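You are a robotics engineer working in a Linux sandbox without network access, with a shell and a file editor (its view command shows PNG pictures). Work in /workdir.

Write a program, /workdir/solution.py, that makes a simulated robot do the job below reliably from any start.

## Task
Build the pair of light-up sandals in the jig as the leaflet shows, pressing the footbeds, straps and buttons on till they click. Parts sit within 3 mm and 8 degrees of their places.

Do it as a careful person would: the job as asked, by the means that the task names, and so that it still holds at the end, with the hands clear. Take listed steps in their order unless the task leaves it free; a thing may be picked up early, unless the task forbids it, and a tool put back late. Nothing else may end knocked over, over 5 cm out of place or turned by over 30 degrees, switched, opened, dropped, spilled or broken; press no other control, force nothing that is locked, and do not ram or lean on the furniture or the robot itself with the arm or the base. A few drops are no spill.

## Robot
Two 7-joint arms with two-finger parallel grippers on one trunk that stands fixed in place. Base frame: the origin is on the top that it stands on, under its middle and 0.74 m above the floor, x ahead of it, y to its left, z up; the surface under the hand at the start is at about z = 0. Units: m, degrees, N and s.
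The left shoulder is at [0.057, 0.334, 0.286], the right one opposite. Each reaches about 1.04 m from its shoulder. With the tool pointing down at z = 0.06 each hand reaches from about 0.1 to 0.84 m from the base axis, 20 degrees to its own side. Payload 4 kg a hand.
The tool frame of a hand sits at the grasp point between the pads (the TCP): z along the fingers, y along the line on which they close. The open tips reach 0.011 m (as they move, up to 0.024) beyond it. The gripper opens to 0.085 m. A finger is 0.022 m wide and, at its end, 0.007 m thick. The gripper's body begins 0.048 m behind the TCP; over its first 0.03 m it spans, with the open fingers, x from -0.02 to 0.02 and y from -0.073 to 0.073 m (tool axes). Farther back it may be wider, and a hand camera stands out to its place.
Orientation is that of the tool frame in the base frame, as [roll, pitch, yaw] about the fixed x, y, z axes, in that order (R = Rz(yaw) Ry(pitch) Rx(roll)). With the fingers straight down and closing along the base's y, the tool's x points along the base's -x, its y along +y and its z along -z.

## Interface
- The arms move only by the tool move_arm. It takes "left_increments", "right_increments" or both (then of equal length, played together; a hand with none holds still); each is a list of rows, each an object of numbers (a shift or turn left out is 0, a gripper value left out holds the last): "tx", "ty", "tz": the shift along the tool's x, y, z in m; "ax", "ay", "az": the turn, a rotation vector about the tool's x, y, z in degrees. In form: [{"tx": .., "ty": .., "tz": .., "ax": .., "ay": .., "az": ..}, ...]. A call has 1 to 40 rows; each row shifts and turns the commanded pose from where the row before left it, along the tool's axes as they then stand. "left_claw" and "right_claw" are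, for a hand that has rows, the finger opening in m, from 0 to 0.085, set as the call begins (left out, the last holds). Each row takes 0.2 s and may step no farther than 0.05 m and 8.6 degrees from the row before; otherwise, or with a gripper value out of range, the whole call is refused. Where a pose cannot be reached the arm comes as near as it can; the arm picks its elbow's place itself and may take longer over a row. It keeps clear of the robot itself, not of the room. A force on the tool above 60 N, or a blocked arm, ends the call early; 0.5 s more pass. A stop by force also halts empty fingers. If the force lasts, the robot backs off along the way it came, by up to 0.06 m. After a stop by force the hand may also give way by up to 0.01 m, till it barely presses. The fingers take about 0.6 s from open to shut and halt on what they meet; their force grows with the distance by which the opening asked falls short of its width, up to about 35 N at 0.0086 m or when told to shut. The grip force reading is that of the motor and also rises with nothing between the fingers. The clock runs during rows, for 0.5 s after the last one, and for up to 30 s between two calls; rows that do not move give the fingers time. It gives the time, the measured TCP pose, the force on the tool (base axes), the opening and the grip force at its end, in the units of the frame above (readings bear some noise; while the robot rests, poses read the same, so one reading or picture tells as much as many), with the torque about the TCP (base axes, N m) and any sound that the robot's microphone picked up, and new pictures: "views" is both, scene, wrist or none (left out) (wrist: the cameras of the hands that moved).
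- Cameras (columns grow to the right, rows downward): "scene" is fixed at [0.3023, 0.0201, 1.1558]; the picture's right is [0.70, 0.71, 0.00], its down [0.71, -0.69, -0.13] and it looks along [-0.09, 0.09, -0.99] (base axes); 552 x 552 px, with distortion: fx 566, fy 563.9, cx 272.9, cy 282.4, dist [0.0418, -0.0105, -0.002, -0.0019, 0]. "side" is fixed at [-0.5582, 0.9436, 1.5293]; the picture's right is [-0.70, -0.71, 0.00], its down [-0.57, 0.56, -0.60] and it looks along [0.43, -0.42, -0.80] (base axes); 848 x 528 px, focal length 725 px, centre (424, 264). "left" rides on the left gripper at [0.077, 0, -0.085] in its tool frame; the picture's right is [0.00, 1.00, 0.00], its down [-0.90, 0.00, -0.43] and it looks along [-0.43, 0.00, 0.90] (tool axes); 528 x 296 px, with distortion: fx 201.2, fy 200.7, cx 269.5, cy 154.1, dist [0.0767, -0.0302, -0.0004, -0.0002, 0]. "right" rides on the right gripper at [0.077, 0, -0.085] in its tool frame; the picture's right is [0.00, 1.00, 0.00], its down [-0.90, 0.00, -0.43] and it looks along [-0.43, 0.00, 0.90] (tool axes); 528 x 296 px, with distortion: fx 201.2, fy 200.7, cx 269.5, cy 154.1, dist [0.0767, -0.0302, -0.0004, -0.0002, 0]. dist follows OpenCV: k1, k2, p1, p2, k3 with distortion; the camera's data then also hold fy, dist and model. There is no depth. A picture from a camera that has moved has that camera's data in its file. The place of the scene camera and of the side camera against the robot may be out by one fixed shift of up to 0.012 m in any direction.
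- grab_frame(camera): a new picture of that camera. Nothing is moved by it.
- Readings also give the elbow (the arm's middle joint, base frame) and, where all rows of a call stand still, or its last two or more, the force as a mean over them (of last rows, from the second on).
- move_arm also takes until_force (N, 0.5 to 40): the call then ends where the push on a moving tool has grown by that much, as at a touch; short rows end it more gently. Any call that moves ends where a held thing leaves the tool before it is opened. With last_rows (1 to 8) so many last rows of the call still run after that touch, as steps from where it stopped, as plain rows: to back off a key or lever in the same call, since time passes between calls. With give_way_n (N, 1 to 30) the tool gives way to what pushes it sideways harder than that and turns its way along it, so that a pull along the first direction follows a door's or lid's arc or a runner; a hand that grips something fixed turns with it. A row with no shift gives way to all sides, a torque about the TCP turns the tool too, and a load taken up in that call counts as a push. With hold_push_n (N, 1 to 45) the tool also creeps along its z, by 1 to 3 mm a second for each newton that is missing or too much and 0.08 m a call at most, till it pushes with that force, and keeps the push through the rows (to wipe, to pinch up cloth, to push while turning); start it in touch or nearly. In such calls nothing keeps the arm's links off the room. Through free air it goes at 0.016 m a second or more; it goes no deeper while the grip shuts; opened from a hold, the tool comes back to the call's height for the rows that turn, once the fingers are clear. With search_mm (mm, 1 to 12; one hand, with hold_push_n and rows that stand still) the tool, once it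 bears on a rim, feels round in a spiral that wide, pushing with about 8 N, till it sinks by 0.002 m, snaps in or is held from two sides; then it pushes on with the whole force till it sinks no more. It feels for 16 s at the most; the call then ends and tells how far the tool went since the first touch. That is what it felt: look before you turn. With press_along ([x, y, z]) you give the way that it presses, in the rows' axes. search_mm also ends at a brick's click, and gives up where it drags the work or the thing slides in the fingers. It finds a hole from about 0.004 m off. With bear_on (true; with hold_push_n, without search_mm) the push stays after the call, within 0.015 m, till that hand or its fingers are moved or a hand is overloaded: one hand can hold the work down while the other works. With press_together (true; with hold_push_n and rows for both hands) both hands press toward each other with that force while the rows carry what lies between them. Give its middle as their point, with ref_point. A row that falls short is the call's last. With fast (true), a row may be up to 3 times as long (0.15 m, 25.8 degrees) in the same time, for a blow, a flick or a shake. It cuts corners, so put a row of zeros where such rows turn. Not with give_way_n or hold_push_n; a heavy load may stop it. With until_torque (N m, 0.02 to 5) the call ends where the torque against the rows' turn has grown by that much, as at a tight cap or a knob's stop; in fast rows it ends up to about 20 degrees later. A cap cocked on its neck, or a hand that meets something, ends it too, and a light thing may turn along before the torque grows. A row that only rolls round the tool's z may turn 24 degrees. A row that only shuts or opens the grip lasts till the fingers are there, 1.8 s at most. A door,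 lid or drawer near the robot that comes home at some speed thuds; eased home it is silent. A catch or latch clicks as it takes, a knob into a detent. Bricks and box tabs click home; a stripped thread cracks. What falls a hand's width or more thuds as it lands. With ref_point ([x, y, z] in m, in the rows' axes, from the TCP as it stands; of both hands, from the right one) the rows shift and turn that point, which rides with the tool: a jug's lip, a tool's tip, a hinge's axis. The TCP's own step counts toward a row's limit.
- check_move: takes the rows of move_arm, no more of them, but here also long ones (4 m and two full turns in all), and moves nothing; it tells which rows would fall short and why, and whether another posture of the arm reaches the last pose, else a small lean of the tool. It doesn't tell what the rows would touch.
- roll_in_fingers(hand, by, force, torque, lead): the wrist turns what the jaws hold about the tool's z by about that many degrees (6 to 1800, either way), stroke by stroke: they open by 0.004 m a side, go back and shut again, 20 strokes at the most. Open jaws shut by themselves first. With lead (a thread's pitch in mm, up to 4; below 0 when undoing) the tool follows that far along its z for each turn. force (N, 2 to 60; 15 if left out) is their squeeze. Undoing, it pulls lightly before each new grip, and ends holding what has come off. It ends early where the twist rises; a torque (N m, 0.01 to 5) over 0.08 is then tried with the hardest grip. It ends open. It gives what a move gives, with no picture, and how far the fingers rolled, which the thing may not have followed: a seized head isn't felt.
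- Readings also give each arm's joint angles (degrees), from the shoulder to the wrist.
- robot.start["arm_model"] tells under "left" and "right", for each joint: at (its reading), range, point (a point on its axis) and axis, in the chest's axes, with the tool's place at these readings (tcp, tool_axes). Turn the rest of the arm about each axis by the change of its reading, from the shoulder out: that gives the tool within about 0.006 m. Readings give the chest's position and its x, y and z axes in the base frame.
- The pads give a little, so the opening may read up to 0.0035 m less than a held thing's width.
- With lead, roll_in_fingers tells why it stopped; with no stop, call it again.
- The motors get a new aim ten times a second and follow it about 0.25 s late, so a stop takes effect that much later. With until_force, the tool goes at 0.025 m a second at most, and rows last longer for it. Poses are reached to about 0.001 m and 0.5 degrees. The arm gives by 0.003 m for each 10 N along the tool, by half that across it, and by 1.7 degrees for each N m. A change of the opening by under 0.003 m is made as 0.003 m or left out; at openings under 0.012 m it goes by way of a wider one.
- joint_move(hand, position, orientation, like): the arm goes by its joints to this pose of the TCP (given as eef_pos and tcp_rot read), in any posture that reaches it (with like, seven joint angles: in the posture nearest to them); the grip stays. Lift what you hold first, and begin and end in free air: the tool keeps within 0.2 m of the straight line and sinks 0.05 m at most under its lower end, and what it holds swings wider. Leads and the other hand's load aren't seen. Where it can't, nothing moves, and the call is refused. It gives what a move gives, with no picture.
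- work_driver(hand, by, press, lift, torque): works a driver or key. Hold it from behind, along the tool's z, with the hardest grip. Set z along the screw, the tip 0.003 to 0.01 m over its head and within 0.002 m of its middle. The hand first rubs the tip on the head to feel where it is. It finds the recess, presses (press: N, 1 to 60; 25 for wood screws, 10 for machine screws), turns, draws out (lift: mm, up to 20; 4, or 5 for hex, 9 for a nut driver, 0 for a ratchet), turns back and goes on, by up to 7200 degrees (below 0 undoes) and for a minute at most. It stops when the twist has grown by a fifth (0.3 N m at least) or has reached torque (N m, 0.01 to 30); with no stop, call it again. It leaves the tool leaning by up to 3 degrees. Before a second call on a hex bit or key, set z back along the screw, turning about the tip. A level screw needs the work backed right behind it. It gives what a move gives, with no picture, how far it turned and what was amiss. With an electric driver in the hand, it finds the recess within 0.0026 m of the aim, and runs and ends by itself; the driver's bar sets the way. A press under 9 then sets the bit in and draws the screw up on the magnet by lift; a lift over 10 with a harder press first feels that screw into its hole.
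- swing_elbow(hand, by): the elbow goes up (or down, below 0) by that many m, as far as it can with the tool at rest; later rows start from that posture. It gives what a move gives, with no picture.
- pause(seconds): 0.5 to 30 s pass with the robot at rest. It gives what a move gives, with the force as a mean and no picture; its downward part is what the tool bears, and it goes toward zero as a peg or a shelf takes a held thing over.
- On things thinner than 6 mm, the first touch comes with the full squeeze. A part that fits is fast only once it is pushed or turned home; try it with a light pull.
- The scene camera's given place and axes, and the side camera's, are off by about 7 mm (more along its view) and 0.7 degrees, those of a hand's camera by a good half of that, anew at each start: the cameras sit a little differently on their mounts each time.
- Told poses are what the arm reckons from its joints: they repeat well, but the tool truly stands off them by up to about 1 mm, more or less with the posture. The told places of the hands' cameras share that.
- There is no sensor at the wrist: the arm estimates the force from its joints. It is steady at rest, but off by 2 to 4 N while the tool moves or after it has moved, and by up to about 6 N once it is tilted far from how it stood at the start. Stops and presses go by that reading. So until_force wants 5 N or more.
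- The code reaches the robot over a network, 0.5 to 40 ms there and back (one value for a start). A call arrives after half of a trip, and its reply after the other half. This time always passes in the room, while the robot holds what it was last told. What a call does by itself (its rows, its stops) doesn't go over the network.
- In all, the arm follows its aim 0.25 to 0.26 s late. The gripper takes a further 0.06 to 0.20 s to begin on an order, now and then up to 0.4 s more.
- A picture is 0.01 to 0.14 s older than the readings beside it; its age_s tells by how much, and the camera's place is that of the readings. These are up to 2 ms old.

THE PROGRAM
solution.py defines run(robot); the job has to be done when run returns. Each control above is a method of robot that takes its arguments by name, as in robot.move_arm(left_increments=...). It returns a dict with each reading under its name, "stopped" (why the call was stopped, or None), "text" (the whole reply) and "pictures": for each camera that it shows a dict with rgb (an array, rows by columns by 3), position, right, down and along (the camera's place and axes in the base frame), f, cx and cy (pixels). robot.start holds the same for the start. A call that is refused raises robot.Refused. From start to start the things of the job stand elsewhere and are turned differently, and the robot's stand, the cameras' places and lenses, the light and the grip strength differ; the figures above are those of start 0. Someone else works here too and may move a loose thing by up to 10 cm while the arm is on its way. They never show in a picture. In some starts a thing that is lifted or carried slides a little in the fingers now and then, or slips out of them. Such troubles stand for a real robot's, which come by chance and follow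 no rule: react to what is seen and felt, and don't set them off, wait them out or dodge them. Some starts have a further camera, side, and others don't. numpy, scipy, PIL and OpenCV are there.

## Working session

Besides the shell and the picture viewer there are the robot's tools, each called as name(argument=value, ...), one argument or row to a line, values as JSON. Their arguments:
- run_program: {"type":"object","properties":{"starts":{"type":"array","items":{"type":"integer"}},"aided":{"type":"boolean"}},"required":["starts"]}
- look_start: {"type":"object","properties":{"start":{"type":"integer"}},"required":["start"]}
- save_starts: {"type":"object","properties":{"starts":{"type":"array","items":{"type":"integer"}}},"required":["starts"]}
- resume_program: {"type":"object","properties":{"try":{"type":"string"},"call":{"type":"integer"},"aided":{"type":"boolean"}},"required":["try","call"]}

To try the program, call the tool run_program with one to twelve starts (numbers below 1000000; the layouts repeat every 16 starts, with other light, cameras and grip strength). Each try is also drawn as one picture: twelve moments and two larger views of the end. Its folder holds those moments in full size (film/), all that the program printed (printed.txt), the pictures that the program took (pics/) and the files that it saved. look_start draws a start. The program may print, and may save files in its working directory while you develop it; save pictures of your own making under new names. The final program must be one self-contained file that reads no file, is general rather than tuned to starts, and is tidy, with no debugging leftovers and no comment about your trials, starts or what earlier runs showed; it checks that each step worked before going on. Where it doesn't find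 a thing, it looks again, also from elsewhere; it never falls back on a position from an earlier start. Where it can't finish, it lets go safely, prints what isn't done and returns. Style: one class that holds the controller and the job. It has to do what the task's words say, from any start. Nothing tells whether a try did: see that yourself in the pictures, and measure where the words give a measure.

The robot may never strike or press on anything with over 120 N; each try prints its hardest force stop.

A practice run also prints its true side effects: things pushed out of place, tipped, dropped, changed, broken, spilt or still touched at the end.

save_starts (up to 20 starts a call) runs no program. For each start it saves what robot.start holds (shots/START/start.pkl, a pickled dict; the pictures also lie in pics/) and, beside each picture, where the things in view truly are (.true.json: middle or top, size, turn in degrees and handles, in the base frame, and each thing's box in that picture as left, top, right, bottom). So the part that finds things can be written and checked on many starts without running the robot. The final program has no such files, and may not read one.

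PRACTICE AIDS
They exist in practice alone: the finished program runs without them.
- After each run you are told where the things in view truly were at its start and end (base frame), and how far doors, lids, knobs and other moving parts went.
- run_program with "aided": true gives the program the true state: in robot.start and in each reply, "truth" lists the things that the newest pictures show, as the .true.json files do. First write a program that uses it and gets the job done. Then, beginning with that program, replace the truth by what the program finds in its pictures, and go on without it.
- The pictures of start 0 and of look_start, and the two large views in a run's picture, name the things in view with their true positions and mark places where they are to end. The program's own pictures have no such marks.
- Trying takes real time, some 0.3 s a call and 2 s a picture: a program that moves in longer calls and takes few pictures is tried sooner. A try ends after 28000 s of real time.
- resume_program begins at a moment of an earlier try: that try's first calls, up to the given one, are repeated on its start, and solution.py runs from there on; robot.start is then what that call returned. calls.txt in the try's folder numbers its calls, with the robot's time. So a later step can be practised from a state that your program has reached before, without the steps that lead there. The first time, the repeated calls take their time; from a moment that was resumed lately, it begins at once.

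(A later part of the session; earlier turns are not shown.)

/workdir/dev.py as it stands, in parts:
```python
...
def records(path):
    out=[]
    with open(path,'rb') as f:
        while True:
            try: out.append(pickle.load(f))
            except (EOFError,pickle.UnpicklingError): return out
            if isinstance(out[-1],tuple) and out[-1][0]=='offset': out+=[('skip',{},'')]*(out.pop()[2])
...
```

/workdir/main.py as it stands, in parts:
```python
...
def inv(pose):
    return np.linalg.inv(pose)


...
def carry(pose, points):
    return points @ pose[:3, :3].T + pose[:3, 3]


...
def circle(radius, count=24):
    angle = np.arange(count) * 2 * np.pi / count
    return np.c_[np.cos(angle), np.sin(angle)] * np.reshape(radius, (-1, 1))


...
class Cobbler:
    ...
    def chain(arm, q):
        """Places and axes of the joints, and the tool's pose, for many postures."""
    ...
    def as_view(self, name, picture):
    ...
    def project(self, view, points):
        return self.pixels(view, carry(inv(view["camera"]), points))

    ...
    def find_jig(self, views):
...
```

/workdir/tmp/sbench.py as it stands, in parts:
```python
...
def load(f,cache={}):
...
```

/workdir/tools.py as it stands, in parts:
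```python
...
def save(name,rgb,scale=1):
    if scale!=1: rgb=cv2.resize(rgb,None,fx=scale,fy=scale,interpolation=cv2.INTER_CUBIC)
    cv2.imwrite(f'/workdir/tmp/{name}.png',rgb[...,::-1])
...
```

```bash
cd /workdir && sed -n 1815,2020p main.py; cat st.py | head -80; cat dev.py | head -80
```

```text
        """The seat as this picture shows it, or None; judged by what the part goes onto, or by its neighbour."""
        shift, sandal = seat @ inv(self.seat(side, kind)), self.sandals[side]
        side = side if sandal else self.other(side)
        support = self.sandals[side].get(kind.get("stud", side + " outsole"))
        model, before = (support["kind"]["model"], support["pose"]) if support else (self.jig_model, self.jig)
        if sandal and "stud" not in kind:
            model = outsole_shape(side, min(len(sandal) - 1, 3))
        others = [(part["kind"]["model"], shift @ part["pose"]) for part in self.built() if part is not support]
        pose, quality = self.fit(view, model, shift @ before, (1.5, 1.5, 0.1, 0.03, 0.03, 1), others=others)
        return pose @ inv(before) @ inv(shift) @ seat if quality > 0.3 else None

    def home(self, hand, kind, seat):
        """The pose of the tool at which the held part would sit in this seat."""
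        return min((twin @ inv(self.held["grip"]) for twin in twins(kind, seat)),
                   key=lambda tool: length(twist(inv(self.aim[hand]) @ tool)[3:]))

    def align(self, side, hand, kind):
        """Hold the part just above its seat, looking at both from afar and from near; gives the seat as it was seen.

        From afar the part may hide its seat, and near its pocket an inlay's edges can't be told from the pocket's."""
        view, seat = self.look(hand), self.seat(side, kind)
        self.see_load(view, 0.0018)
        seen = self.see_seat(view, side, kind, seat)
        seat = seat if seen is None else seen
        home = self.home(hand, kind, seat)
        self.move(hand, raised(home, kind["entry"] + 0.03))
        if self.move(hand, raised(home, kind["entry"] + 0.008), step=0.005, rest=3, until_force=7):
            raise RuntimeError("something is in the way")
        view = self.look(hand)
        if kind["force"]:
            self.see_load(view, 0.0018)
        seat = self.see_seat(view, side, kind, seat)
        if seat is None:
            raise RuntimeError("its seat isn't where it should be")
        return seat

    def enter(self, hand, kind, home):
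        """Lower the part over its seat, at one spot after the other, till it goes past the rim."""
        for x, y in [(0, 0), *circle(0.0009, 6)[[0, 3, 1, 4, 2, 5]], *circle(0.0018, 12)]:
            spot = home @ frame([x, y, 0])
            self.move(hand, raised(spot, kind["entry"] + 0.0034))
            if self.sink(hand, raised(spot, kind["inside"])):
                return
            self.move(hand, raised(self.aim[hand], 0.004))
        self.held["trusted"], self.doubted = False, Z
        raise RuntimeError("it doesn't go into its seat")

    def push(self, hand, force):
        """Push straight down till a click is heard or both the lag and the reading tell this force; then ease off."""
        idle = self.reading[hand + "_contact_force"][2] - self.lag(hand) * STIFFNESS
        for _ in range(round(force / STIFFNESS / 0.001) + 2):
            if self.clicked or min(self.lag(hand) * STIFFNESS, self.reading[hand + "_contact_force"][2] - idle) > force:
                break
            self.move(hand, raised(self.aim[hand], -0.002))
        self.move(hand, raised(self.aim[hand], max(self.lag(hand) - 0.0005, 0)), step=0.004)

    def press_from_above(self, hand, kind, seat, force):
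        """Press on the part with the finger tips; gives how far it then stands above its seat."""
        y, top, opening = kind["top"]
        tool = frame(carry(seat, np.array([0, y, top + tip_reach(opening)])), self.aim[hand][:3, :3])
        self.move(hand, raised(tool, 0.035), claw=opening, rest=3)
        self.move(hand, raised(tool, -0.001), step=0.004, until_force=7)
        self.push(hand, force)
        height = (self.tool(hand) - tool)[2, 3]
        self.rise(hand)
        return height

    def confirm(self, side, hand, kind, seat):
        """Count the part as fitted if it clicks or lies flush and, if it is an outsole, is seen in its nest."""
        if not kind["clicks"]:
            fitted = self.press_from_above(hand, kind, seat, 7) < 0.001
        else:
            if not self.clicked:
                self.press_from_above(hand, kind, seat, 38)
            fitted, self.clicked = self.clicked, False
        if fitted and not self.sandals[side]:
            pose, quality = self.fit(self.look(hand), kind["model"], seat, (1.5, 1.5, 0.1, 0.03, 0.03, 3),
                                     others=self.bodies(self.built()))
            fitted = quality > 0.5 and length((pose - seat)[:3, 3]) < 0.003
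        if fitted:
            self.sandals[side][kind["name"]] = dict(kind=kind, pose=self.seat(side, kind))
        return fitted

    def place(self, side):
        """Bring the held part into its seat and push it home."""
        hand, kind = self.held["hand"], self.held["kind"]
        if not self.reach([hand], *self.ways_in(side, kind, self.held["grip"])):
            raise RuntimeError("the hand can't get to its seat")
        seat, self.clicked = self.align(side, hand, kind), False
        self.enter(hand, kind, self.home(hand, kind, seat))
        if kind["force"]:
            self.held = None
            self.push(hand, kind["force"])
        else:
            self.straddle = self.held["width"] + LEAST_STROKE
        self.let_go(hand)
        if not self.confirm(side, hand, kind, seat):
            self.lose(seat[:3, 3], fallen=True)
            raise RuntimeError("it doesn't sit in its seat")

    def check_seats(self, kind):
        """If a part that clicks was lost over an empty seat and rests there, take it into stock."""
        for side, name in self.todo():
            seat = raised(self.seat(side, kind), 0.002)
            if self.fallen and name == kind["name"] and length((seat[:3, 3] - self.last_place)[:2]) < 0.05:
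                view = self.vantage(SIDES, middle(kind, seat), 0.15 + 0.5 * np.ptp(kind["corners"]), 0, 15)
                if view is None:
                    continue
                pose, quality = self.fit(view, kind["model"], seat, (1, 1, 1, 0.5, 0.5, 3),
                                         others=self.bodies(self.built()))
                if quality > 0.5:
                    self.loose.append(dict(kind=kind, pose=pose, worth=2.0))
                    self.fallen = False

    def settle(self, part):
        """If the part has fallen into an empty seat, press it home; tells whether it sits there now."""
        kind, pose = part["kind"], part["pose"]
        reach, swing, upright = (0.003, 6, 0.97) if kind["force"] else (0.008, 25, 0.8)
        for side, name in self.todo():
            seat = self.seat(side, kind)
            miss = middle(kind, pose) - middle(kind, seat)
            turned = abs(wrap(heading(pose) - heading(seat), kind["period"])) * (kind["period"] > 30)
            if (name == kind["name"] and length(miss[:2]) < reach and abs(miss[2]) < kind["entry"] + 0.004
                    and turned < swing and pose[2, 2] > upright):
                grip = inv(frame((kind["top"][1] + tip_reach(0)) * Z, down(90)))
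                reached, self.clicked = self.reach(SIDES, *self.ways_in(side, kind, grip)), False
                if reached and self.confirm(side, reached[0], kind, seat):
                    self.forget(part)
                    return True
        return False

    # ------------------------------------------------------------ the job

    def install(self, side, kind):
        """Bring a part of this kind to its seat, beginning again from wherever it lies after a mishap."""
        self.last_place, self.shunned = carry(self.jig, X * (-0.4 if side == "left" else 0.4)), []
        for attempt in range(36):
            self.daring = np.clip(attempt / 2 - 2, 0, 4)
            try:
                self.get_clear()
                if self.held:
                    self.set_aside(side if self.held["kind"] is kind else None)
                hindrance, self.hindrance = self.hindrance, None
                if hindrance:
                    self.pick(None, hindrance)
                    continue
                if kind["clicks"]:
                    self.check_seats(kind)
                part = self.find(kind)
                if part is None:
                    break
                if not self.settle(part) and self.pick(side, part):
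                    self.place(side)
                if kind["name"] in self.sandals[side]:
                    return
            except self.troubles as trouble:
                self.note(f"{kind['name']} for the {side} sandal: {trouble}")
        raise RuntimeError(f"the {kind['name']} for the {side} sandal couldn't be fitted")

    def todo(self):
        return [(side, step.format(side)) for step in STEPS for side in SIDES
                if step.format(side) not in self.sandals[side]]

    def prepare(self):
        """Find the jig and the leaflet, learn how both hands' cameras sit, and find the parts."""
        views = [self.as_view(name, picture) for name, picture in self.robot.start["pictures"].items()]
        self.find_jig(views)
        views = self.find_leaflet([view for view in views if view["name"] in SIDES])
        self.park("right")
        close_ups = self.calibrate("left") + self.calibrate("right")
        self.find_leaflet([dict(view, camera=view["tool"] @ self.mount[view["name"]]) for view in views])
        for view in close_ups:
            self.take_stock(view)
        self.survey()

    def finish(self):
        """Put down what is still in the hand, if need be right where it is, and take the hands clear."""
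        for attempt in range(4):
            try:
                self.get_clear()
                if self.held and attempt < 2:
                    self.set_aside(None)
                elif self.held:
                    self.move(self.active, raised(self.aim[self.active], -0.3), step=0.008, until_force=6)
                    self.let_go(self.active)
                return self.active and self.park(self.active)
            except self.troubles as trouble:
                self.note(trouble)

    def build(self):
        try:
            self.prepare()
            while self.todo():
                side, name = self.todo()[0]
                self.install(side, self.kinds[name])
        except self.troubles as trouble:
            self.note(trouble)
        self.finish()
        left = [f"{name} of the {side} sandal" for side, name in self.todo()]
        self.note("not done: " + ", ".join(left) if left else "both sandals are built")


def run(robot):
    Cobbler(robot).build()
"""st.py run n [to] [name=regex] : story of the install that begins at call n"""
import sys,re,dev,main,numpy as np
d=dev.rundir(sys.argv[1]); a=int(sys.argv[2]); o=dict(x.split('=') for x in sys.argv[3:] if '=' in x); b=[int(x) for x in sys.argv[3:] if '=' not in x]; b=b[0] if b else None
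ev=[]; name=None; started=False
for l in open(d+'/out.txt'):
    n=int(l[:4]); t=re.sub(r'\s+',' ',l[18:]).replace('[ ','[').replace(' ]',']').strip()
    if '====' in t and n<=a and not (started and n>a): name=t.split('==== ')[1].split(' ',1)[1]; ev=[]; started=n==a
    elif '====' in t and (b is None or n>b): b=b or n; break
    if n<a or (b and n>b): continue
    if re.search(o.get('show','NOTE|DROP|> pick|> place|set_aside|STUDY|> search|fit|> enter|press_from_above$'),t) or ' grasp ' in l or 'stopped' in t or 'heard' in t:
        t=re.sub(r'err \[.*?\] F \[.*?\] ','',t); t=re.sub(r'(\d+\.\d)\d+',r'\1',t) if 'fit' not in t else re.sub(r'(q\d\.\d\d).*? at',r'\1 at',t); t=t.replace('stopped in row','row').replace("{'stopped': ",'').replace('the force on the tool changed by as much as was asked','force')
        t=re.sub(r'NOTE .*?sandal: ','NOTE ',t)
        if ev and (t.startswith('> search') and ev[-1][1].startswith('> search')): ev[-1]=(ev[-1][0],ev[-1][1]+'+')
        elif ev and t.startswith('grasp') and ev[-1][1].startswith('grasp'): ev[-1]=(n,t[:100])
        else: ev.append((n,t[:100]))
L=dev.records(d+'/log.pkl'); seen=[]; last=None; pat=o.get('name',name.replace('left ','').replace('right ',''))
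for i,(nm,kw,out) in enumerate(L[:(b or len(L))+1]):
    if isinstance(out,str): continue
    if 'left_eef_pos' in out: last=out
    for t in out.get('truth') or []:
        if re.search(pat,str(t.get('name'))):
            c=np.array(t['centre'])*1e3; near=min(np.linalg.norm(np.array(last[h+'_eef_pos'])*1e3-c) if last[h+'_finger_force']>1 else 999 for h in('left','right'))
            key=np.r_[c,t['yaw']/3,t['tilt']/3]
            if (near<70 and 'all' not in o) or any(abs(key-k).max()<2.5 for k in seen): continue
            seen.append(key)
            if i>=a: ev.append((i+0.5,f"      TRUE {t['name']} {c.round().astype(int)} yaw {t['yaw']:.0f} tilt {t['tilt']}"))
print(name)
for n,t in sorted(ev,key=lambda e:e[0])[:int(o.get('max',70))]: print(int(n),t)
"""Recording wrapper and replay robot (development only)."""
import pickle, sys, traceback, numpy as np
np.set_printoptions(precision=2,suppress=True,linewidth=220)
class Recorder:
    def __init__(s,robot,start=None):
        s._r=robot; s.start=start or robot.start; s.Refused=robot.Refused; s._f=open('log.pkl','wb'); pickle.dump(('start',{},start or robot.start),s._f); s.n=0
    def __getattr__(s,name):
        def call(**kw):
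            s.n+=1
            try: out=getattr(s._r,name)(**kw)
            except s.Refused as e:
                pickle.dump((name,kw,str(e)),s._f); s._f.flush(); s.refusals=s.__dict__.get('refusals',0)+1; raise
            pickle.dump((name,kw,out),s._f); s._f.flush(); return out
        return call
def records(path):
    out=[]
    with open(path,'rb') as f:
        while True:
            try: out.append(pickle.load(f))
            except (EOFError,pickle.UnpicklingError): return out
            if isinstance(out[-1],tuple) and out[-1][0]=='offset': out+=[('skip',{},'')]*(out.pop()[2])
class End(BaseException): pass
class Replay:
    class Refused(Exception): pass
        s.log=records(path); s.start=s.log[0][2]; s.n=0
    def __getattr__(s,name):
        def call(**kw):
            s.n+=1
            if s.n>=len(s.log) or s.log[s.n][0]!=name: raise End(f'call {s.n}: {name}')
            out=s.log[s.n][2]
            if isinstance(out,str): raise s.Refused(out)
            return out
        return call
import types, cv2
def views(path,mounts=None):
    """Cobbler and {call number: view} of a recorded run."""
    import main
    L=records(path); c=main.Cobbler(types.SimpleNamespace(start=L[0][2],Refused=KeyError)); V={}
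    if mounts: c.mount.update(mounts)
    for i,(n,kw,out) in enumerate(L):
        if isinstance(out,str): continue
        if 'left_eef_pos' in out: c.reading=out
        if n=='grab_frame': V[i]=c.as_view(kw['camera'],out['pictures'][kw['camera']])
    return c,V,L
def overlay(c,v,things,centre=None,half=(264,148),scale=2,others=(),cam=None,colors=[(0,255,0),(255,0,255),(255,255,0),(0,255,255)]):
    from main import inv,carry
    cam=v['camera'] if cam is None else cam
    ctr=np.array([264,148.]) if centre is None else c.pixels(v,carry(inv(cam),np.array(centre,float))); half=np.broadcast_to(half,2)
    M=np.array([[scale,0,(half[0]-ctr[0])*scale],[0,scale,(half[1]-ctr[1])*scale]])
    im=cv2.warpAffine(v['rgb'],M,(int(2*half[0]*scale),int(2*half[1]*scale)),flags=cv2.INTER_CUBIC).clip(0,255).astype(np.uint8)
    for k,(m,P) in enumerate(things):
        p=c.outline(v,m,inv(cam)@P,[(a,inv(cam)@b) for a,b in others if a is not m])[0]; at=c.pixels(v,carry(inv(cam)@P,p))
        for a in at@M[:,:2].T+M[:,2]: cv2.circle(im,tuple(np.round(a*16).astype(int).tolist()),12,colors[k%len(colors)],-1,cv2.LINE_AA,4)
    return im

def traced(base):
    """Subclass that writes what it does into out.txt and its fits into fits.pkl."""
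    import main, time
    from main import twist, inv, heading, length
    class T(base):
        patience=10
        def __init__(s,robot):
            s.out=open('out.txt','w'); s.fits=open('fits.pkl','wb'); s.t0=time.time(); s.depth=0; s.ctx=[]
            base.__init__(s,robot)
        def w(s,*a):
            print(f"{s.robot.n:4d} {s.reading['time']:6.1f} r{time.time()-s.t0:4.0f}",'  '*len(s.ctx),*a,file=s.out,flush=True)
        def note(s,*a):
            s.w('NOTE',*a)
            base.note(s,f'#{s.robot.n}',*[str(x)[:130] for x in a]); s.notes=getattr(s,'notes',0)+1
            if s.notes>s.patience: raise End()
        def fit(s,view,model,pose,spread,*a,**k):
            P,q=base.fit(s,view,model,pose,spread,*a,**k)
            who=sys._getframe(1).f_code.co_name
            if not who.startswith('recognise'):
                d=twist(inv(pose)@P); s.w('fit',who,'q%.2f'%q,'d',d[:3]*1e3,np.degrees(d[3:]),'at',P[:3,3]*1e3,'%.1f'%heading(P))
                pickle.dump(dict(n=s.robot.n,who=who,view={k_:v for k_,v in view.items() if k_!='rgb'},model=model,before=pose,pose=P,q=q,others=k.get('others',())),s.fits); s.fits.flush()
            return P,q
        def play(s,hand,poses,claw=None,**how):
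            try: return base.play(s,hand,poses,claw,**how)
```

```bash
cd /workdir/runs/035_start163 && ls | head; ls pics | wc -l; ls film; grep -n "" calls.txt | sed -n 1,3p; awk '{print}' calls.txt | grep -E " 11[3-6][0-9](\.| )" | cut -c1-260 | head -50
```

```text
calls.txt
film
film.png
pics
printed.txt
solution.py
412
00_0s.png
01_60s.png
02_147s.png
03_207s.png
04_331s.png
05_470s.png
06_714s.png
07_982s.png
08_1216s.png
09_1441s.png
10_1788s.png
11_2043s.png
1:1 10.0 s joint_move
2:2 12.9 s joint_move
3:3 12.9 s grab_frame
663 1132.9 s move_arm
664 1133.0 s grab_frame
665 1133.7 s move_arm
666 1136.1 s move_arm
667 1137.6 s move_arm
668 1139.0 s move_arm
669 1140.1 s move_arm
670 1142.2 s move_arm
671 1148.9 s joint_move
672 1152.5 s joint_move
673 1156.6 s joint_move
674 1158.0 s move_arm
675 1159.5 s move_arm
676 1161.1 s move_arm
677 1162.8 s move_arm
678 1165.8 s joint_move
679 1165.8 s grab_frame
680 1169.9 s joint_move
681 1169.9 s grab_frame
```

```bash
cd /workdir/runs/035_start163 && ls pics | sed -n 180,260p | tr '\n' ' '
```

```text
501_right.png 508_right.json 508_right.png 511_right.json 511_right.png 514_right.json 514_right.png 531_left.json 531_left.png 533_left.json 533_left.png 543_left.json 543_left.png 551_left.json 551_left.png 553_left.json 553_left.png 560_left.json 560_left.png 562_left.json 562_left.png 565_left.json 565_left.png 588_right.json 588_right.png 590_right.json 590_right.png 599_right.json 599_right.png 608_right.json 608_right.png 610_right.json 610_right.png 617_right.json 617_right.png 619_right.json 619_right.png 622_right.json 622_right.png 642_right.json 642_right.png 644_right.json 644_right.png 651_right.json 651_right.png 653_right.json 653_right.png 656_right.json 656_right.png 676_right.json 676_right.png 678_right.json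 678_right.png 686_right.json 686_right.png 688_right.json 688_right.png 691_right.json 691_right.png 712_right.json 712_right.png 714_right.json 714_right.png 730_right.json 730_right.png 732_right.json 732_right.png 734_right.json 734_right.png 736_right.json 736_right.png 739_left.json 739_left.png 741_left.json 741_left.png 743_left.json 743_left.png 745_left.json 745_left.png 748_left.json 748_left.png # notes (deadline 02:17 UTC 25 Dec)
```

```bash
cd /workdir && ls runs/035_start163/pics | grep png | sed -n 100,210p | tr '\n' ' '; cat runs/035_start163/pics/739_left.json; cat py; cat harness.py; cat wrap_normal.py; cat wrap_drop.py
```

```text
562_left.png 565_left.png 588_right.png 590_right.png 599_right.png 608_right.png 610_right.png 617_right.png 619_right.png 622_right.png 642_right.png 644_right.png 651_right.png 653_right.png 656_right.png 676_right.png 678_right.png 686_right.png 688_right.png 691_right.png 712_right.png 714_right.png 730_right.png 732_right.png 734_right.png 736_right.png 739_left.png 741_left.png 743_left.png 745_left.png 748_left.png 752_right.png 755_right.png 757_right.png 759_right.png 761_right.png 763_right.png 765_right.png 768_right.png 771_left.png 774_right.png 776_right.png 780_right.png 784_right.png 786_right.png 789_right.png 795_left.png 798_left.png 800_left.png 802_left.png 804_left.png 806_left.png 808_left.png 812_right.png 815_right.png 818_right.png 821_right.png 823_right.png 830_right.png 832_right.png 835_right.png 854_right.png 856_right.png 859_right.png 861_right.png 863_right.png 867_right.png 874_left.png 876_left.png 879_left.png 886_right.png 889_right.png 891_right.png 894_right.png 900_left.png 907_right.png 910_right.png 914_right.png 917_right.png 919_right.png 921_right.png 925_right.png 927_right.png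 932_right.png 934_right.png 936_right.png 938_right.png 940_right.png 942_right.png 946_left.png 949_left.png 951_left.png 953_left.png 956_left.png 959_left.png 962_right.png 964_right.png 966_right.png 969_right.png 972_right.png 974_right.png 976_right.png 979_left.png 983_left.png 990_right.png 993_right.png 996_right.png {"position": [0.4419, 0.4057, 0.2798], "right": [0.8657, -0.5006, 0.0033], "down": [-0.4526, -0.7797, 0.4327], "along": [-0.2141, -0.3761, -0.9015], "f": 201.2, "cx": 269.5, "cy": 154.1, "fy": 200.7, "dist": [0.0767, -0.0302, -0.0004, -0.0002, 0], "model": "radial", "age_s": 0.022}#!/bin/sh
PYTHONPATH=/workdir:$PYTHONPATH exec python3 "$@"
"""Development only: lets go of parts in mid-carry, to try the recoveries."""
import os,re,numpy as np,dev
from main import *
class Fail(BaseException): pass
def dropper(base,chance=0.7,only=None,seed=None):
    class D(base):
        patience=10**6
        def __init__(s,robot):
            base.__init__(s,robot); s.plan=None; s.rng=np.random.default_rng(seed or int(re.search(r'(\d+)_start(\d+)',os.getcwd()).expand(r'\1\2'))); s.log=[]; s.stats=[]
        def note(s,*a):
            s.w('NOTE',*a); s.log.append(f"#{s.robot.n} "+str(a[0]).split(': ')[-1][:28])
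            if s.ctx and len(s.log)>7: raise Fail()
        def drop(s,phase):
            if not s.held or s.plan!=phase: return
            s.plan=None; held,s.held=s.held,None; hand=held['hand']; s.w('DROP',phase); s.dropped=s.robot.n,phase
            d=turn(Z,s.rng.uniform(0,360))@X*s.rng.uniform(0,0.07)*(phase!='low'); goal=frame(d)@s.aim[hand]
            if phase!='low': goal=goal@frame(rot=turn(Y,s.rng.uniform(-20,20)))@frame(rot=turn(X,s.rng.uniform(-10,10)))
            if not np.isfinite(s.rank(hand,[[s.aim[hand],goal]],OPEN)[0][0]): goal=s.aim[hand]
            start=s.aim[hand]; way=twist(inv(start)@goal); n=max(int(length(way[3:])/0.12)+1,4)
            s.play(hand,[start@nudge(way*(k+1)/n) for k in range(n)]+[goal],claw=max(held['width'],s.opening(hand))+0.004)
            s.move(hand,claw=held['width']-SQUEEZE,rest=3); s.held=held; s.feel_load()
        def travel(s,hand,tool,posture):
            s.drop('lift')
            if s.held and s.plan=='way':
                way=s.route(hand,posture,True)
                if way:
                    q=s.joints(hand); q=q+(way[0]-q)*s.rng.uniform(0.2,0.9); pose=s.chain(s.arms[hand],q[None])[2][0]
                    base.travel(s,hand,pose,q); s.drop('way')
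            return base.travel(s,hand,tool,posture)
        def align(s,side,hand,kind):
            s.drop('over')
            if s.plan=='low':
                s.move(hand,raised(s.aim[hand],-s.rng.uniform(0,LIFT-s.seat(side,kind)[2,3]-0.03))); s.drop('low')
            return base.align(s,side,hand,kind)
        def install(s,side,kind):
            s.log=[]; s.dropped=None; t=s.reading['time']; n=s.robot.n; ok=True
            s.plan=s.rng.choice(['lift','way','over','low'],p=[0.3,0.35,0.2,0.15]) if s.rng.uniform()<chance and (not only or re.search(only,kind['name'])) else None
            try: base.install(s,side,kind)
            except (Fail,RuntimeError):
                ok=False; s.sandals[side][kind['name']]=dict(kind=kind,pose=s.seat(side,kind)); s.fallen=False; s.hindrance=None
            dt=s.reading['time']-t; s.stats.append((bool(s.dropped),ok,dt)); s.w('RESULT',ok,side,kind['name'],s.dropped,'%.0f s'%dt,s.log)
            if not ok or len(s.log)>1+bool(s.dropped): print('ok' if ok else 'FAIL',n,side[0],kind['name'].split()[-1 if kind['period']==360 and 'heel' not in kind['name'] else 0],s.dropped and s.dropped[1],'%.0fs'%dt,'; '.join(s.log[bool(s.dropped):][:3]),len(s.log))
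            if sum(not x[1] for x in s.stats)>2: raise dev.End()
        def build(s):
            try: base.build(s)
            finally: print('drops',sum(x[0] for x in s.stats),'failed',sum(not x[1] for x in s.stats),'of',len(s.stats))
    return D
import sys; sys.path.insert(0,'/workdir')
from main import *
import dev
def run(robot):
    dev.go(dev.traced(Cobbler)(dev.Recorder(robot)))
import sys; sys.path.insert(0,'/workdir')
from main import *
import dev,harness
def run(robot):
    dev.go(harness.dropper(dev.traced(Cobbler))(dev.Recorder(robot)))
```

```bash
cd /workdir && cat > tmp/where.py <<'E'
import sys,glob,json,numpy as np,cv2,re
from PIL import Image
run=sys.argv[1]; P=np.array([float(x) for x in sys.argv[2].split(',')]); lo=int(sys.argv[3]); tiles=[]
for f in sorted(glob.glob(f'runs/{run}/pics/*.json'),key=lambda f:int(f.split('/')[-1].split('_')[0])):
    n=int(f.split('/')[-1].split('_')[0])
    if n<lo: continue
    j=json.load(open(f)); d=P-j['position']; x,y,z=(d@j[k] for k in('right','down','along'))
    if z<0.02: continue
    u,v=j['f']*x/z+j['cx'],j['f']*y/z+j['cy']
    if 0<u<528 and 0<v<296 and np.linalg.norm(d)<0.55:
        print(n,np.round(j['position'],3),round(u),round(v),round(np.linalg.norm(d),2))
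        im=np.array(Image.open(f[:-5]+'.png').convert('RGB')); cv2.circle(im,(int(u),int(v)),30,(0,255,0),1); cv2.putText(im,str(n),(5,20),0,0.7,(255,255,0),2); tiles.append(im)
tiles=tiles[:9]
while len(tiles)%3: tiles.append(0*tiles[0])
Image.fromarray(np.vstack([np.hstack(tiles[i:i+3]) for i in range(0,len(tiles),3)])).save('tmp/a.png')
E
python3 tmp/where.py 035_start163 0.551,0.238,0.019 690
```

```text
730 [0.279 0.211 0.28 ] 204 219 0.38
732 [ 0.18  -0.021  0.28 ] 400 266 0.52
734 [ 0.159 -0.014  0.28 ] 523 203 0.53
739 [0.442 0.406 0.28 ] 399 131 0.33
757 [0.53  0.228 0.279] 271 34 0.26
759 [ 0.292 -0.116  0.28 ] 12 186 0.51
889 [ 0.211 -0.021  0.28 ] 406 257 0.5
921 [ 0.285 -0.096  0.28 ] 129 255 0.5
940 [0.419 0.19  0.28 ] 302 159 0.3
951 [ 0.286 -0.095  0.28 ] 128 255 0.5
956 [0.374 0.565 0.28 ] 363 251 0.45
964 [ 0.217 -0.086  0.281] 210 290 0.53
```

View /workdir/tmp/a.png

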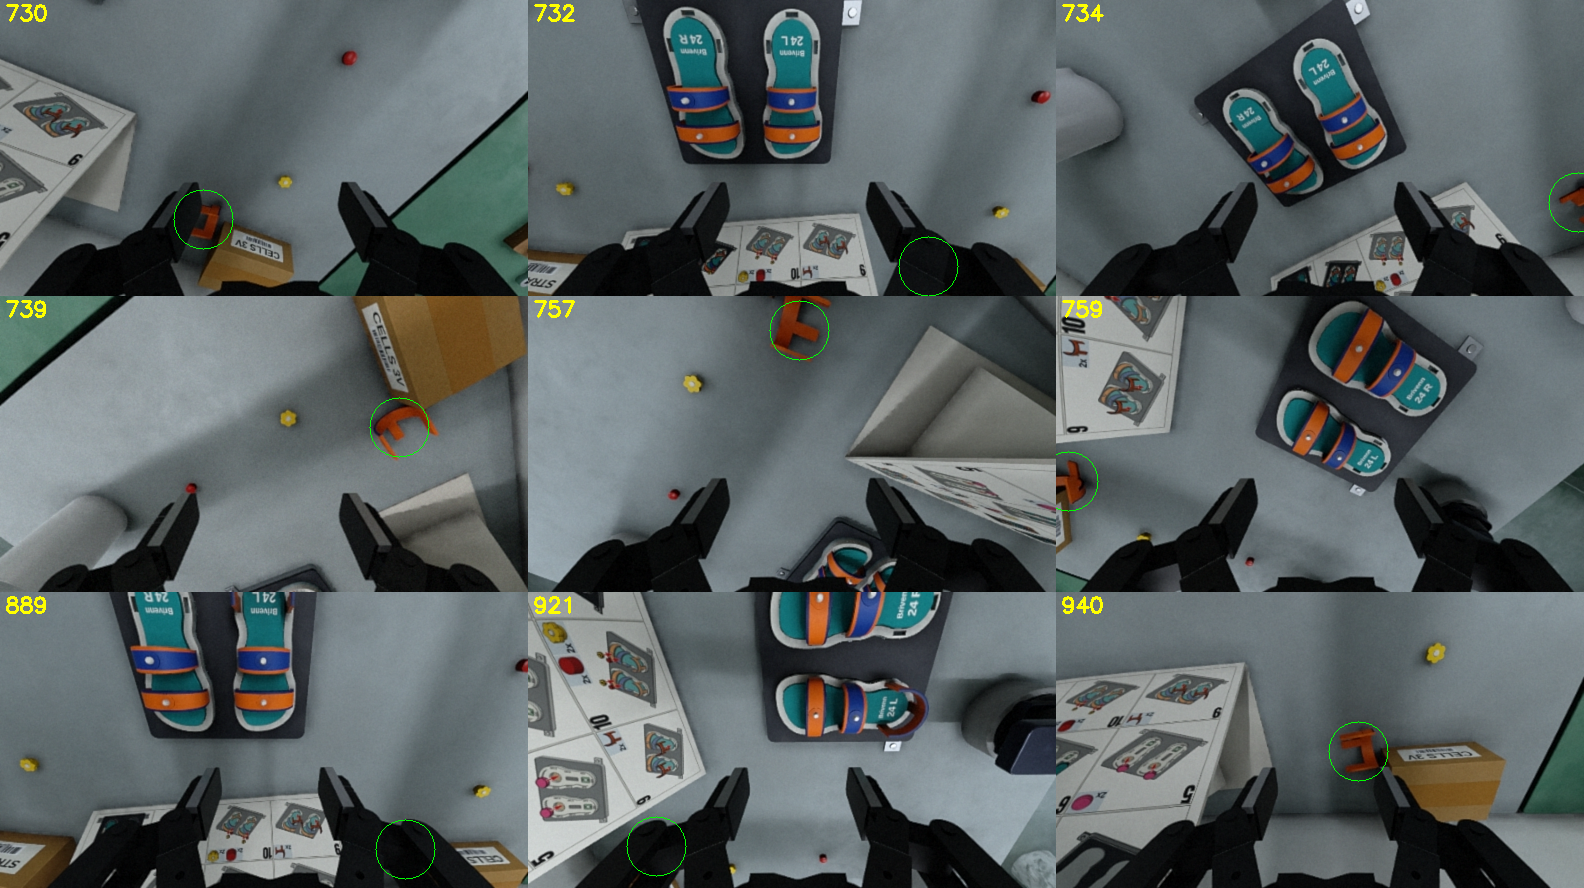

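```bash
cd /workdir && cat sim.py | head -80; ls runs | sed 's/_start.*//' | sort | uniq -c | tr '\n' ' '; ls shots; ls tmp/*.py | tr '\n' ' '; du -sh runs; df -h . | tail -1; nproc
```

```text
"""Kinematic dry run: a fake robot that replays nothing, to catch exceptions up to the first picture."""
import sys,types,numpy as np,tools,dev
from main import *
for s in map(int,sys.argv[1:]):
    st=tools.load(s); c=Cobbler(types.SimpleNamespace(start=st))
    views=[c.as_view(n,p) for n,p in st['pictures'].items()]; c.find_jig(views); c.find_leaflet([v for v in views if v['name'] in SIDES])
    got=[]; c.travel=lambda h,t,q:(got.append(c.route(h,q,True)),True)[1]; c.look=lambda h:1
    c.park('right'); print(s,[c.vantage([h],c.jig[:3,3],0.25,b) for h in SIDES for b in (0,100,-100)],[None if g is None else len(g) for g in got])
      1 002       1 003       1 004       1 005       1 006       8 007       1 008       1 009       1 010       1 011       1 012       1 013       1 014       1 015       3 016       8 017       8 018       8 019      12 020       1 021       1 022       1 023       1 024      10 025      12 026      12 027      12 028       8 029       1 030       1 031       1 032       1 033       8 034      12 035 0
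1
10
11
12
13
14
15
2
3
4
5
6
7
8
9
tmp/a.py tmp/appr.py tmp/bench.py tmp/cal.py tmp/cal2.py tmp/cal3.py tmp/chain.py tmp/clu.py tmp/cover0.py tmp/crop.py tmp/det.py tmp/dv.py tmp/e.py tmp/edges.py tmp/fb.py tmp/flip2.py tmp/flips.py tmp/grips.py tmp/h1.py tmp/h2.py tmp/inhand.py tmp/loc.py tmp/m.py tmp/nominal.py tmp/onplate.py tmp/ov.py tmp/p.py tmp/ph.py tmp/picks.py tmp/plate.py tmp/pushes.py tmp/q.py tmp/q2.py tmp/realdrops.py tmp/redo.py tmp/ref.py tmp/refs.py tmp/refs2.py tmp/rp.py tmp/sbench.py tmp/selfc.py tmp/selfd.py tmp/shifts.py tmp/shifts2.py tmp/slides.py tmp/slips.py tmp/spec.py tmp/spring.py tmp/spring2.py tmp/stock.py tmp/stud.py tmp/sv.py tmp/t.py tmp/touch.py tmp/tr.py tmp/unused.py tmp/wall.py tmp/where.py tmp/why.py tmp/widths.py tmp/z.py 14G	runs
/dev/vda        252G   16G   66G  20% /
2
```

```bash
cd /workdir && cat > tmp/carry.py <<'E'
"""where loads travel in joint moves (jig frame), from logs"""
import sys,glob,types,numpy as np,dev,pickle
from main import *
rows=[]
for d in sorted(glob.glob('runs/02[567]_*')+glob.glob('runs/034_*')):
    try: L=dev.records(d+'/log.pkl')
    except FileNotFoundError: continue
    c=Cobbler(types.SimpleNamespace(start=L[0][2],Refused=KeyError))
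    views=[c.as_view(n,p) for n,p in L[0][2]['pictures'].items()]
    try: c.find_jig(views)
    except Exception as e: print(d,e); continue
    last=L[0][2]; mv=[]
    for n,kw,out in L[1:]:
        if isinstance(out,str) or 'left_eef_pos' not in out: continue
        if n=='joint_move':
            h=kw['hand']
            if last[h+'_finger_force']>1.5:
                a,b=np.radians(last[h+'_joint angles']),np.radians(out[h+'_joint angles']); dt=out['time']-last['time']
                T=inv(c.jig)@c.chain(c.arms[h],np.linspace(a,b,20))[2]
                rows+=[(*t[:3,3],t[2,2],min(dt,abs(b-a).max()*2+1)/20,int(d[5:8])) for t in T]
        last=out
    print(d,len(rows),flush=True)
np.save('tmp/carry.npy',np.array(rows))
E
timeout 560 ./py tmp/carry.py | tail -3; python3 - <<'E'
import numpy as np
r=np.load('/workdir/tmp/carry.npy')
for sel in (r[:,5]<30,r[:,5]>30):
    q=r[sel]; w=q[:,4]/q[:,4].sum()
    print(len(q),'ahead>.2',w[q[:,1]>0.2].sum().round(3),'>.25',w[q[:,1]>0.25].sum().round(3),'>.3',w[q[:,1]>.3].sum().round(3),'back<-.28',w[q[:,1]<-.28].sum().round(3),'across>.53',w[abs(q[:,0])>.53].sum().round(3),'z>.2',w[q[:,2]>.2].sum().round(3),'z>.3',w[q[:,2]>.3].sum().round(3),'leaflet',w[(q[:,1]>0.18)&(abs(q[:,0])<.25)].sum().round(3))
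E
```

```text
runs/034_start147 30100
runs/034_start150 31180
runs/034_start153 32780
23420 ahead>.2 0.06 >.25 0.019 >.3 0.001 back<-.28 0.002 across>.53 0.006 z>.2 0.051 z>.3 0.01 leaflet 0.039
9360 ahead>.2 0.044 >.25 0.006 >.3 0.001 back<-.28 0.002 across>.53 0.005 z>.2 0.062 z>.3 0.006 leaflet 0.039
```

```bash
cd /workdir && cat tools.py | head -40; ls shots/3 shots/3/pics; cat > tmp/strip.py <<'E'
import types,numpy as np,tools,cv2
from PIL import Image
from main import *
T=[]
for s in range(16):
    st=tools.load(s); c=Cobbler(types.SimpleNamespace(start=st,Refused=KeyError))
    views=[c.as_view(n,p) for n,p in st['pictures'].items()]; c.find_jig(views)
    v=[v for v in views if v['name']=='scene'][0]
    xs,ys=np.arange(-0.66,0.66,0.0033),np.arange(0.54,0.1,-0.0033)
    g=carry(c.jig,np.stack([*np.meshgrid(xs,ys),np.zeros((len(ys),len(xs)))],-1))
    im=cv2.remap(v['rgb'],np.float32(c.project(v,g)),None,cv2.INTER_LINEAR).clip(0,255).astype(np.uint8)
    for y in (0.31,0.48): r=int((0.54-y)/0.0033); im[r,::3]=(255,0,0)
    T.append(im)
Image.fromarray(np.vstack([np.hstack(T[i:i+4]) for i in range(0,16,4)])).save('tmp/a.png')
E
./py tmp/strip.py
```

```text
import pickle, json, numpy as np, cv2, glob
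def load(s):
    return pickle.load(open(f'/workdir/shots/{s}/start.pkl','rb'))
def truth(s):
    out=[]
    for f in sorted(glob.glob(f'/workdir/shots/{s}/pics/*.true.json')):
        for t in json.load(open(f))['things']:
            if not any(o['name']==t['name'] and np.allclose(o['centre'],t['centre']) for o in out): out.append(t)
    return out
def save(name,rgb,scale=1):
    if scale!=1: rgb=cv2.resize(rgb,None,fx=scale,fy=scale,interpolation=cv2.INTER_CUBIC)
    cv2.imwrite(f'/workdir/tmp/{name}.png',rgb[...,::-1])
def ray(p,uv):
    K=np.array([[p['f'],0,p['cx']],[0,p.get('fy',p['f']),p['cy']],[0,0,1.]])
    n=cv2.undistortPoints(np.array(uv,float).reshape(-1,1,2),K,np.array(p.get('dist',np.zeros(5)),float)).reshape(-1,2)
    return n[:,:1]*p['right']+n[:,1:]*p['down']+p['along']
def onplane(p,uv,z=0):
    d=ray(p,uv); return p['position']+d*((z-p['position'][2])/d[:,2])[:,None]
def tri(obs):
    A=np.zeros((3,3));b=np.zeros(3)
    for p,uv in obs:
        d=ray(p,uv)[0];d/=np.linalg.norm(d);M=np.eye(3)-np.outer(d,d);A+=M;b+=M@p['position']
    return np.linalg.solve(A,b)
def project(p,X):
    d=np.asarray(X,float)-p['position']; z=d@p['along']; x=d@p['right']/z; y=d@p['down']/z
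    k=p.get('dist',np.zeros(5)); r=x*x+y*y; g=1+k[0]*r+k[1]*r*r+k[4]*r**3
    u=x*g+2*k[2]*x*y+k[3]*(r+2*x*x); v=y*g+k[2]*(r+2*y*y)+2*k[3]*x*y
    bad=(z<=0)|(r>2.6)
    return np.where(bad[...,None],-1e4,np.stack([p['cx']+p['f']*u,p['cy']+p.get('fy',p['f'])*v],-1))
def rectify(p,x0,x1,y0,y1,res,z=0):
    xs=np.arange(x1,x0,-res);ys=np.arange(y1,y0,-res)
    X=np.stack(list(np.meshgrid(xs,ys,indexing='ij'))+[np.full((len(xs),len(ys)),z)],-1)
    uv=project(p,X).astype(np.float32)
    return cv2.remap(p['rgb'],uv[...,0],uv[...,1],cv2.INTER_LINEAR)
def crop(s,X,half,scale,size=None):
    c=project(s,np.array(X,float)); M=np.array([[scale,0,half*scale-c[0]*scale],[0,scale,half*scale-c[1]*scale]])
    return cv2.warpAffine(s['rgb'],M,(int(2*half*scale),)*2,flags=cv2.INTER_CUBIC)
def grid(ims,n):
    ims=list(ims)+[np.zeros_like(ims[0])]*(-len(ims)%n)
    return np.vstack([np.hstack(ims[i:i+n]) for i in range(0,len(ims),n)])
shots/3:
pics
start.pkl

shots/3/pics:
000_left.json
000_left.png
000_left.true.json
000_right.json
000_right.png
000_right.true.json
000_scene.json
000_scene.png
000_scene.true.json
000_side.json
000_side.png
000_side.true.json
```

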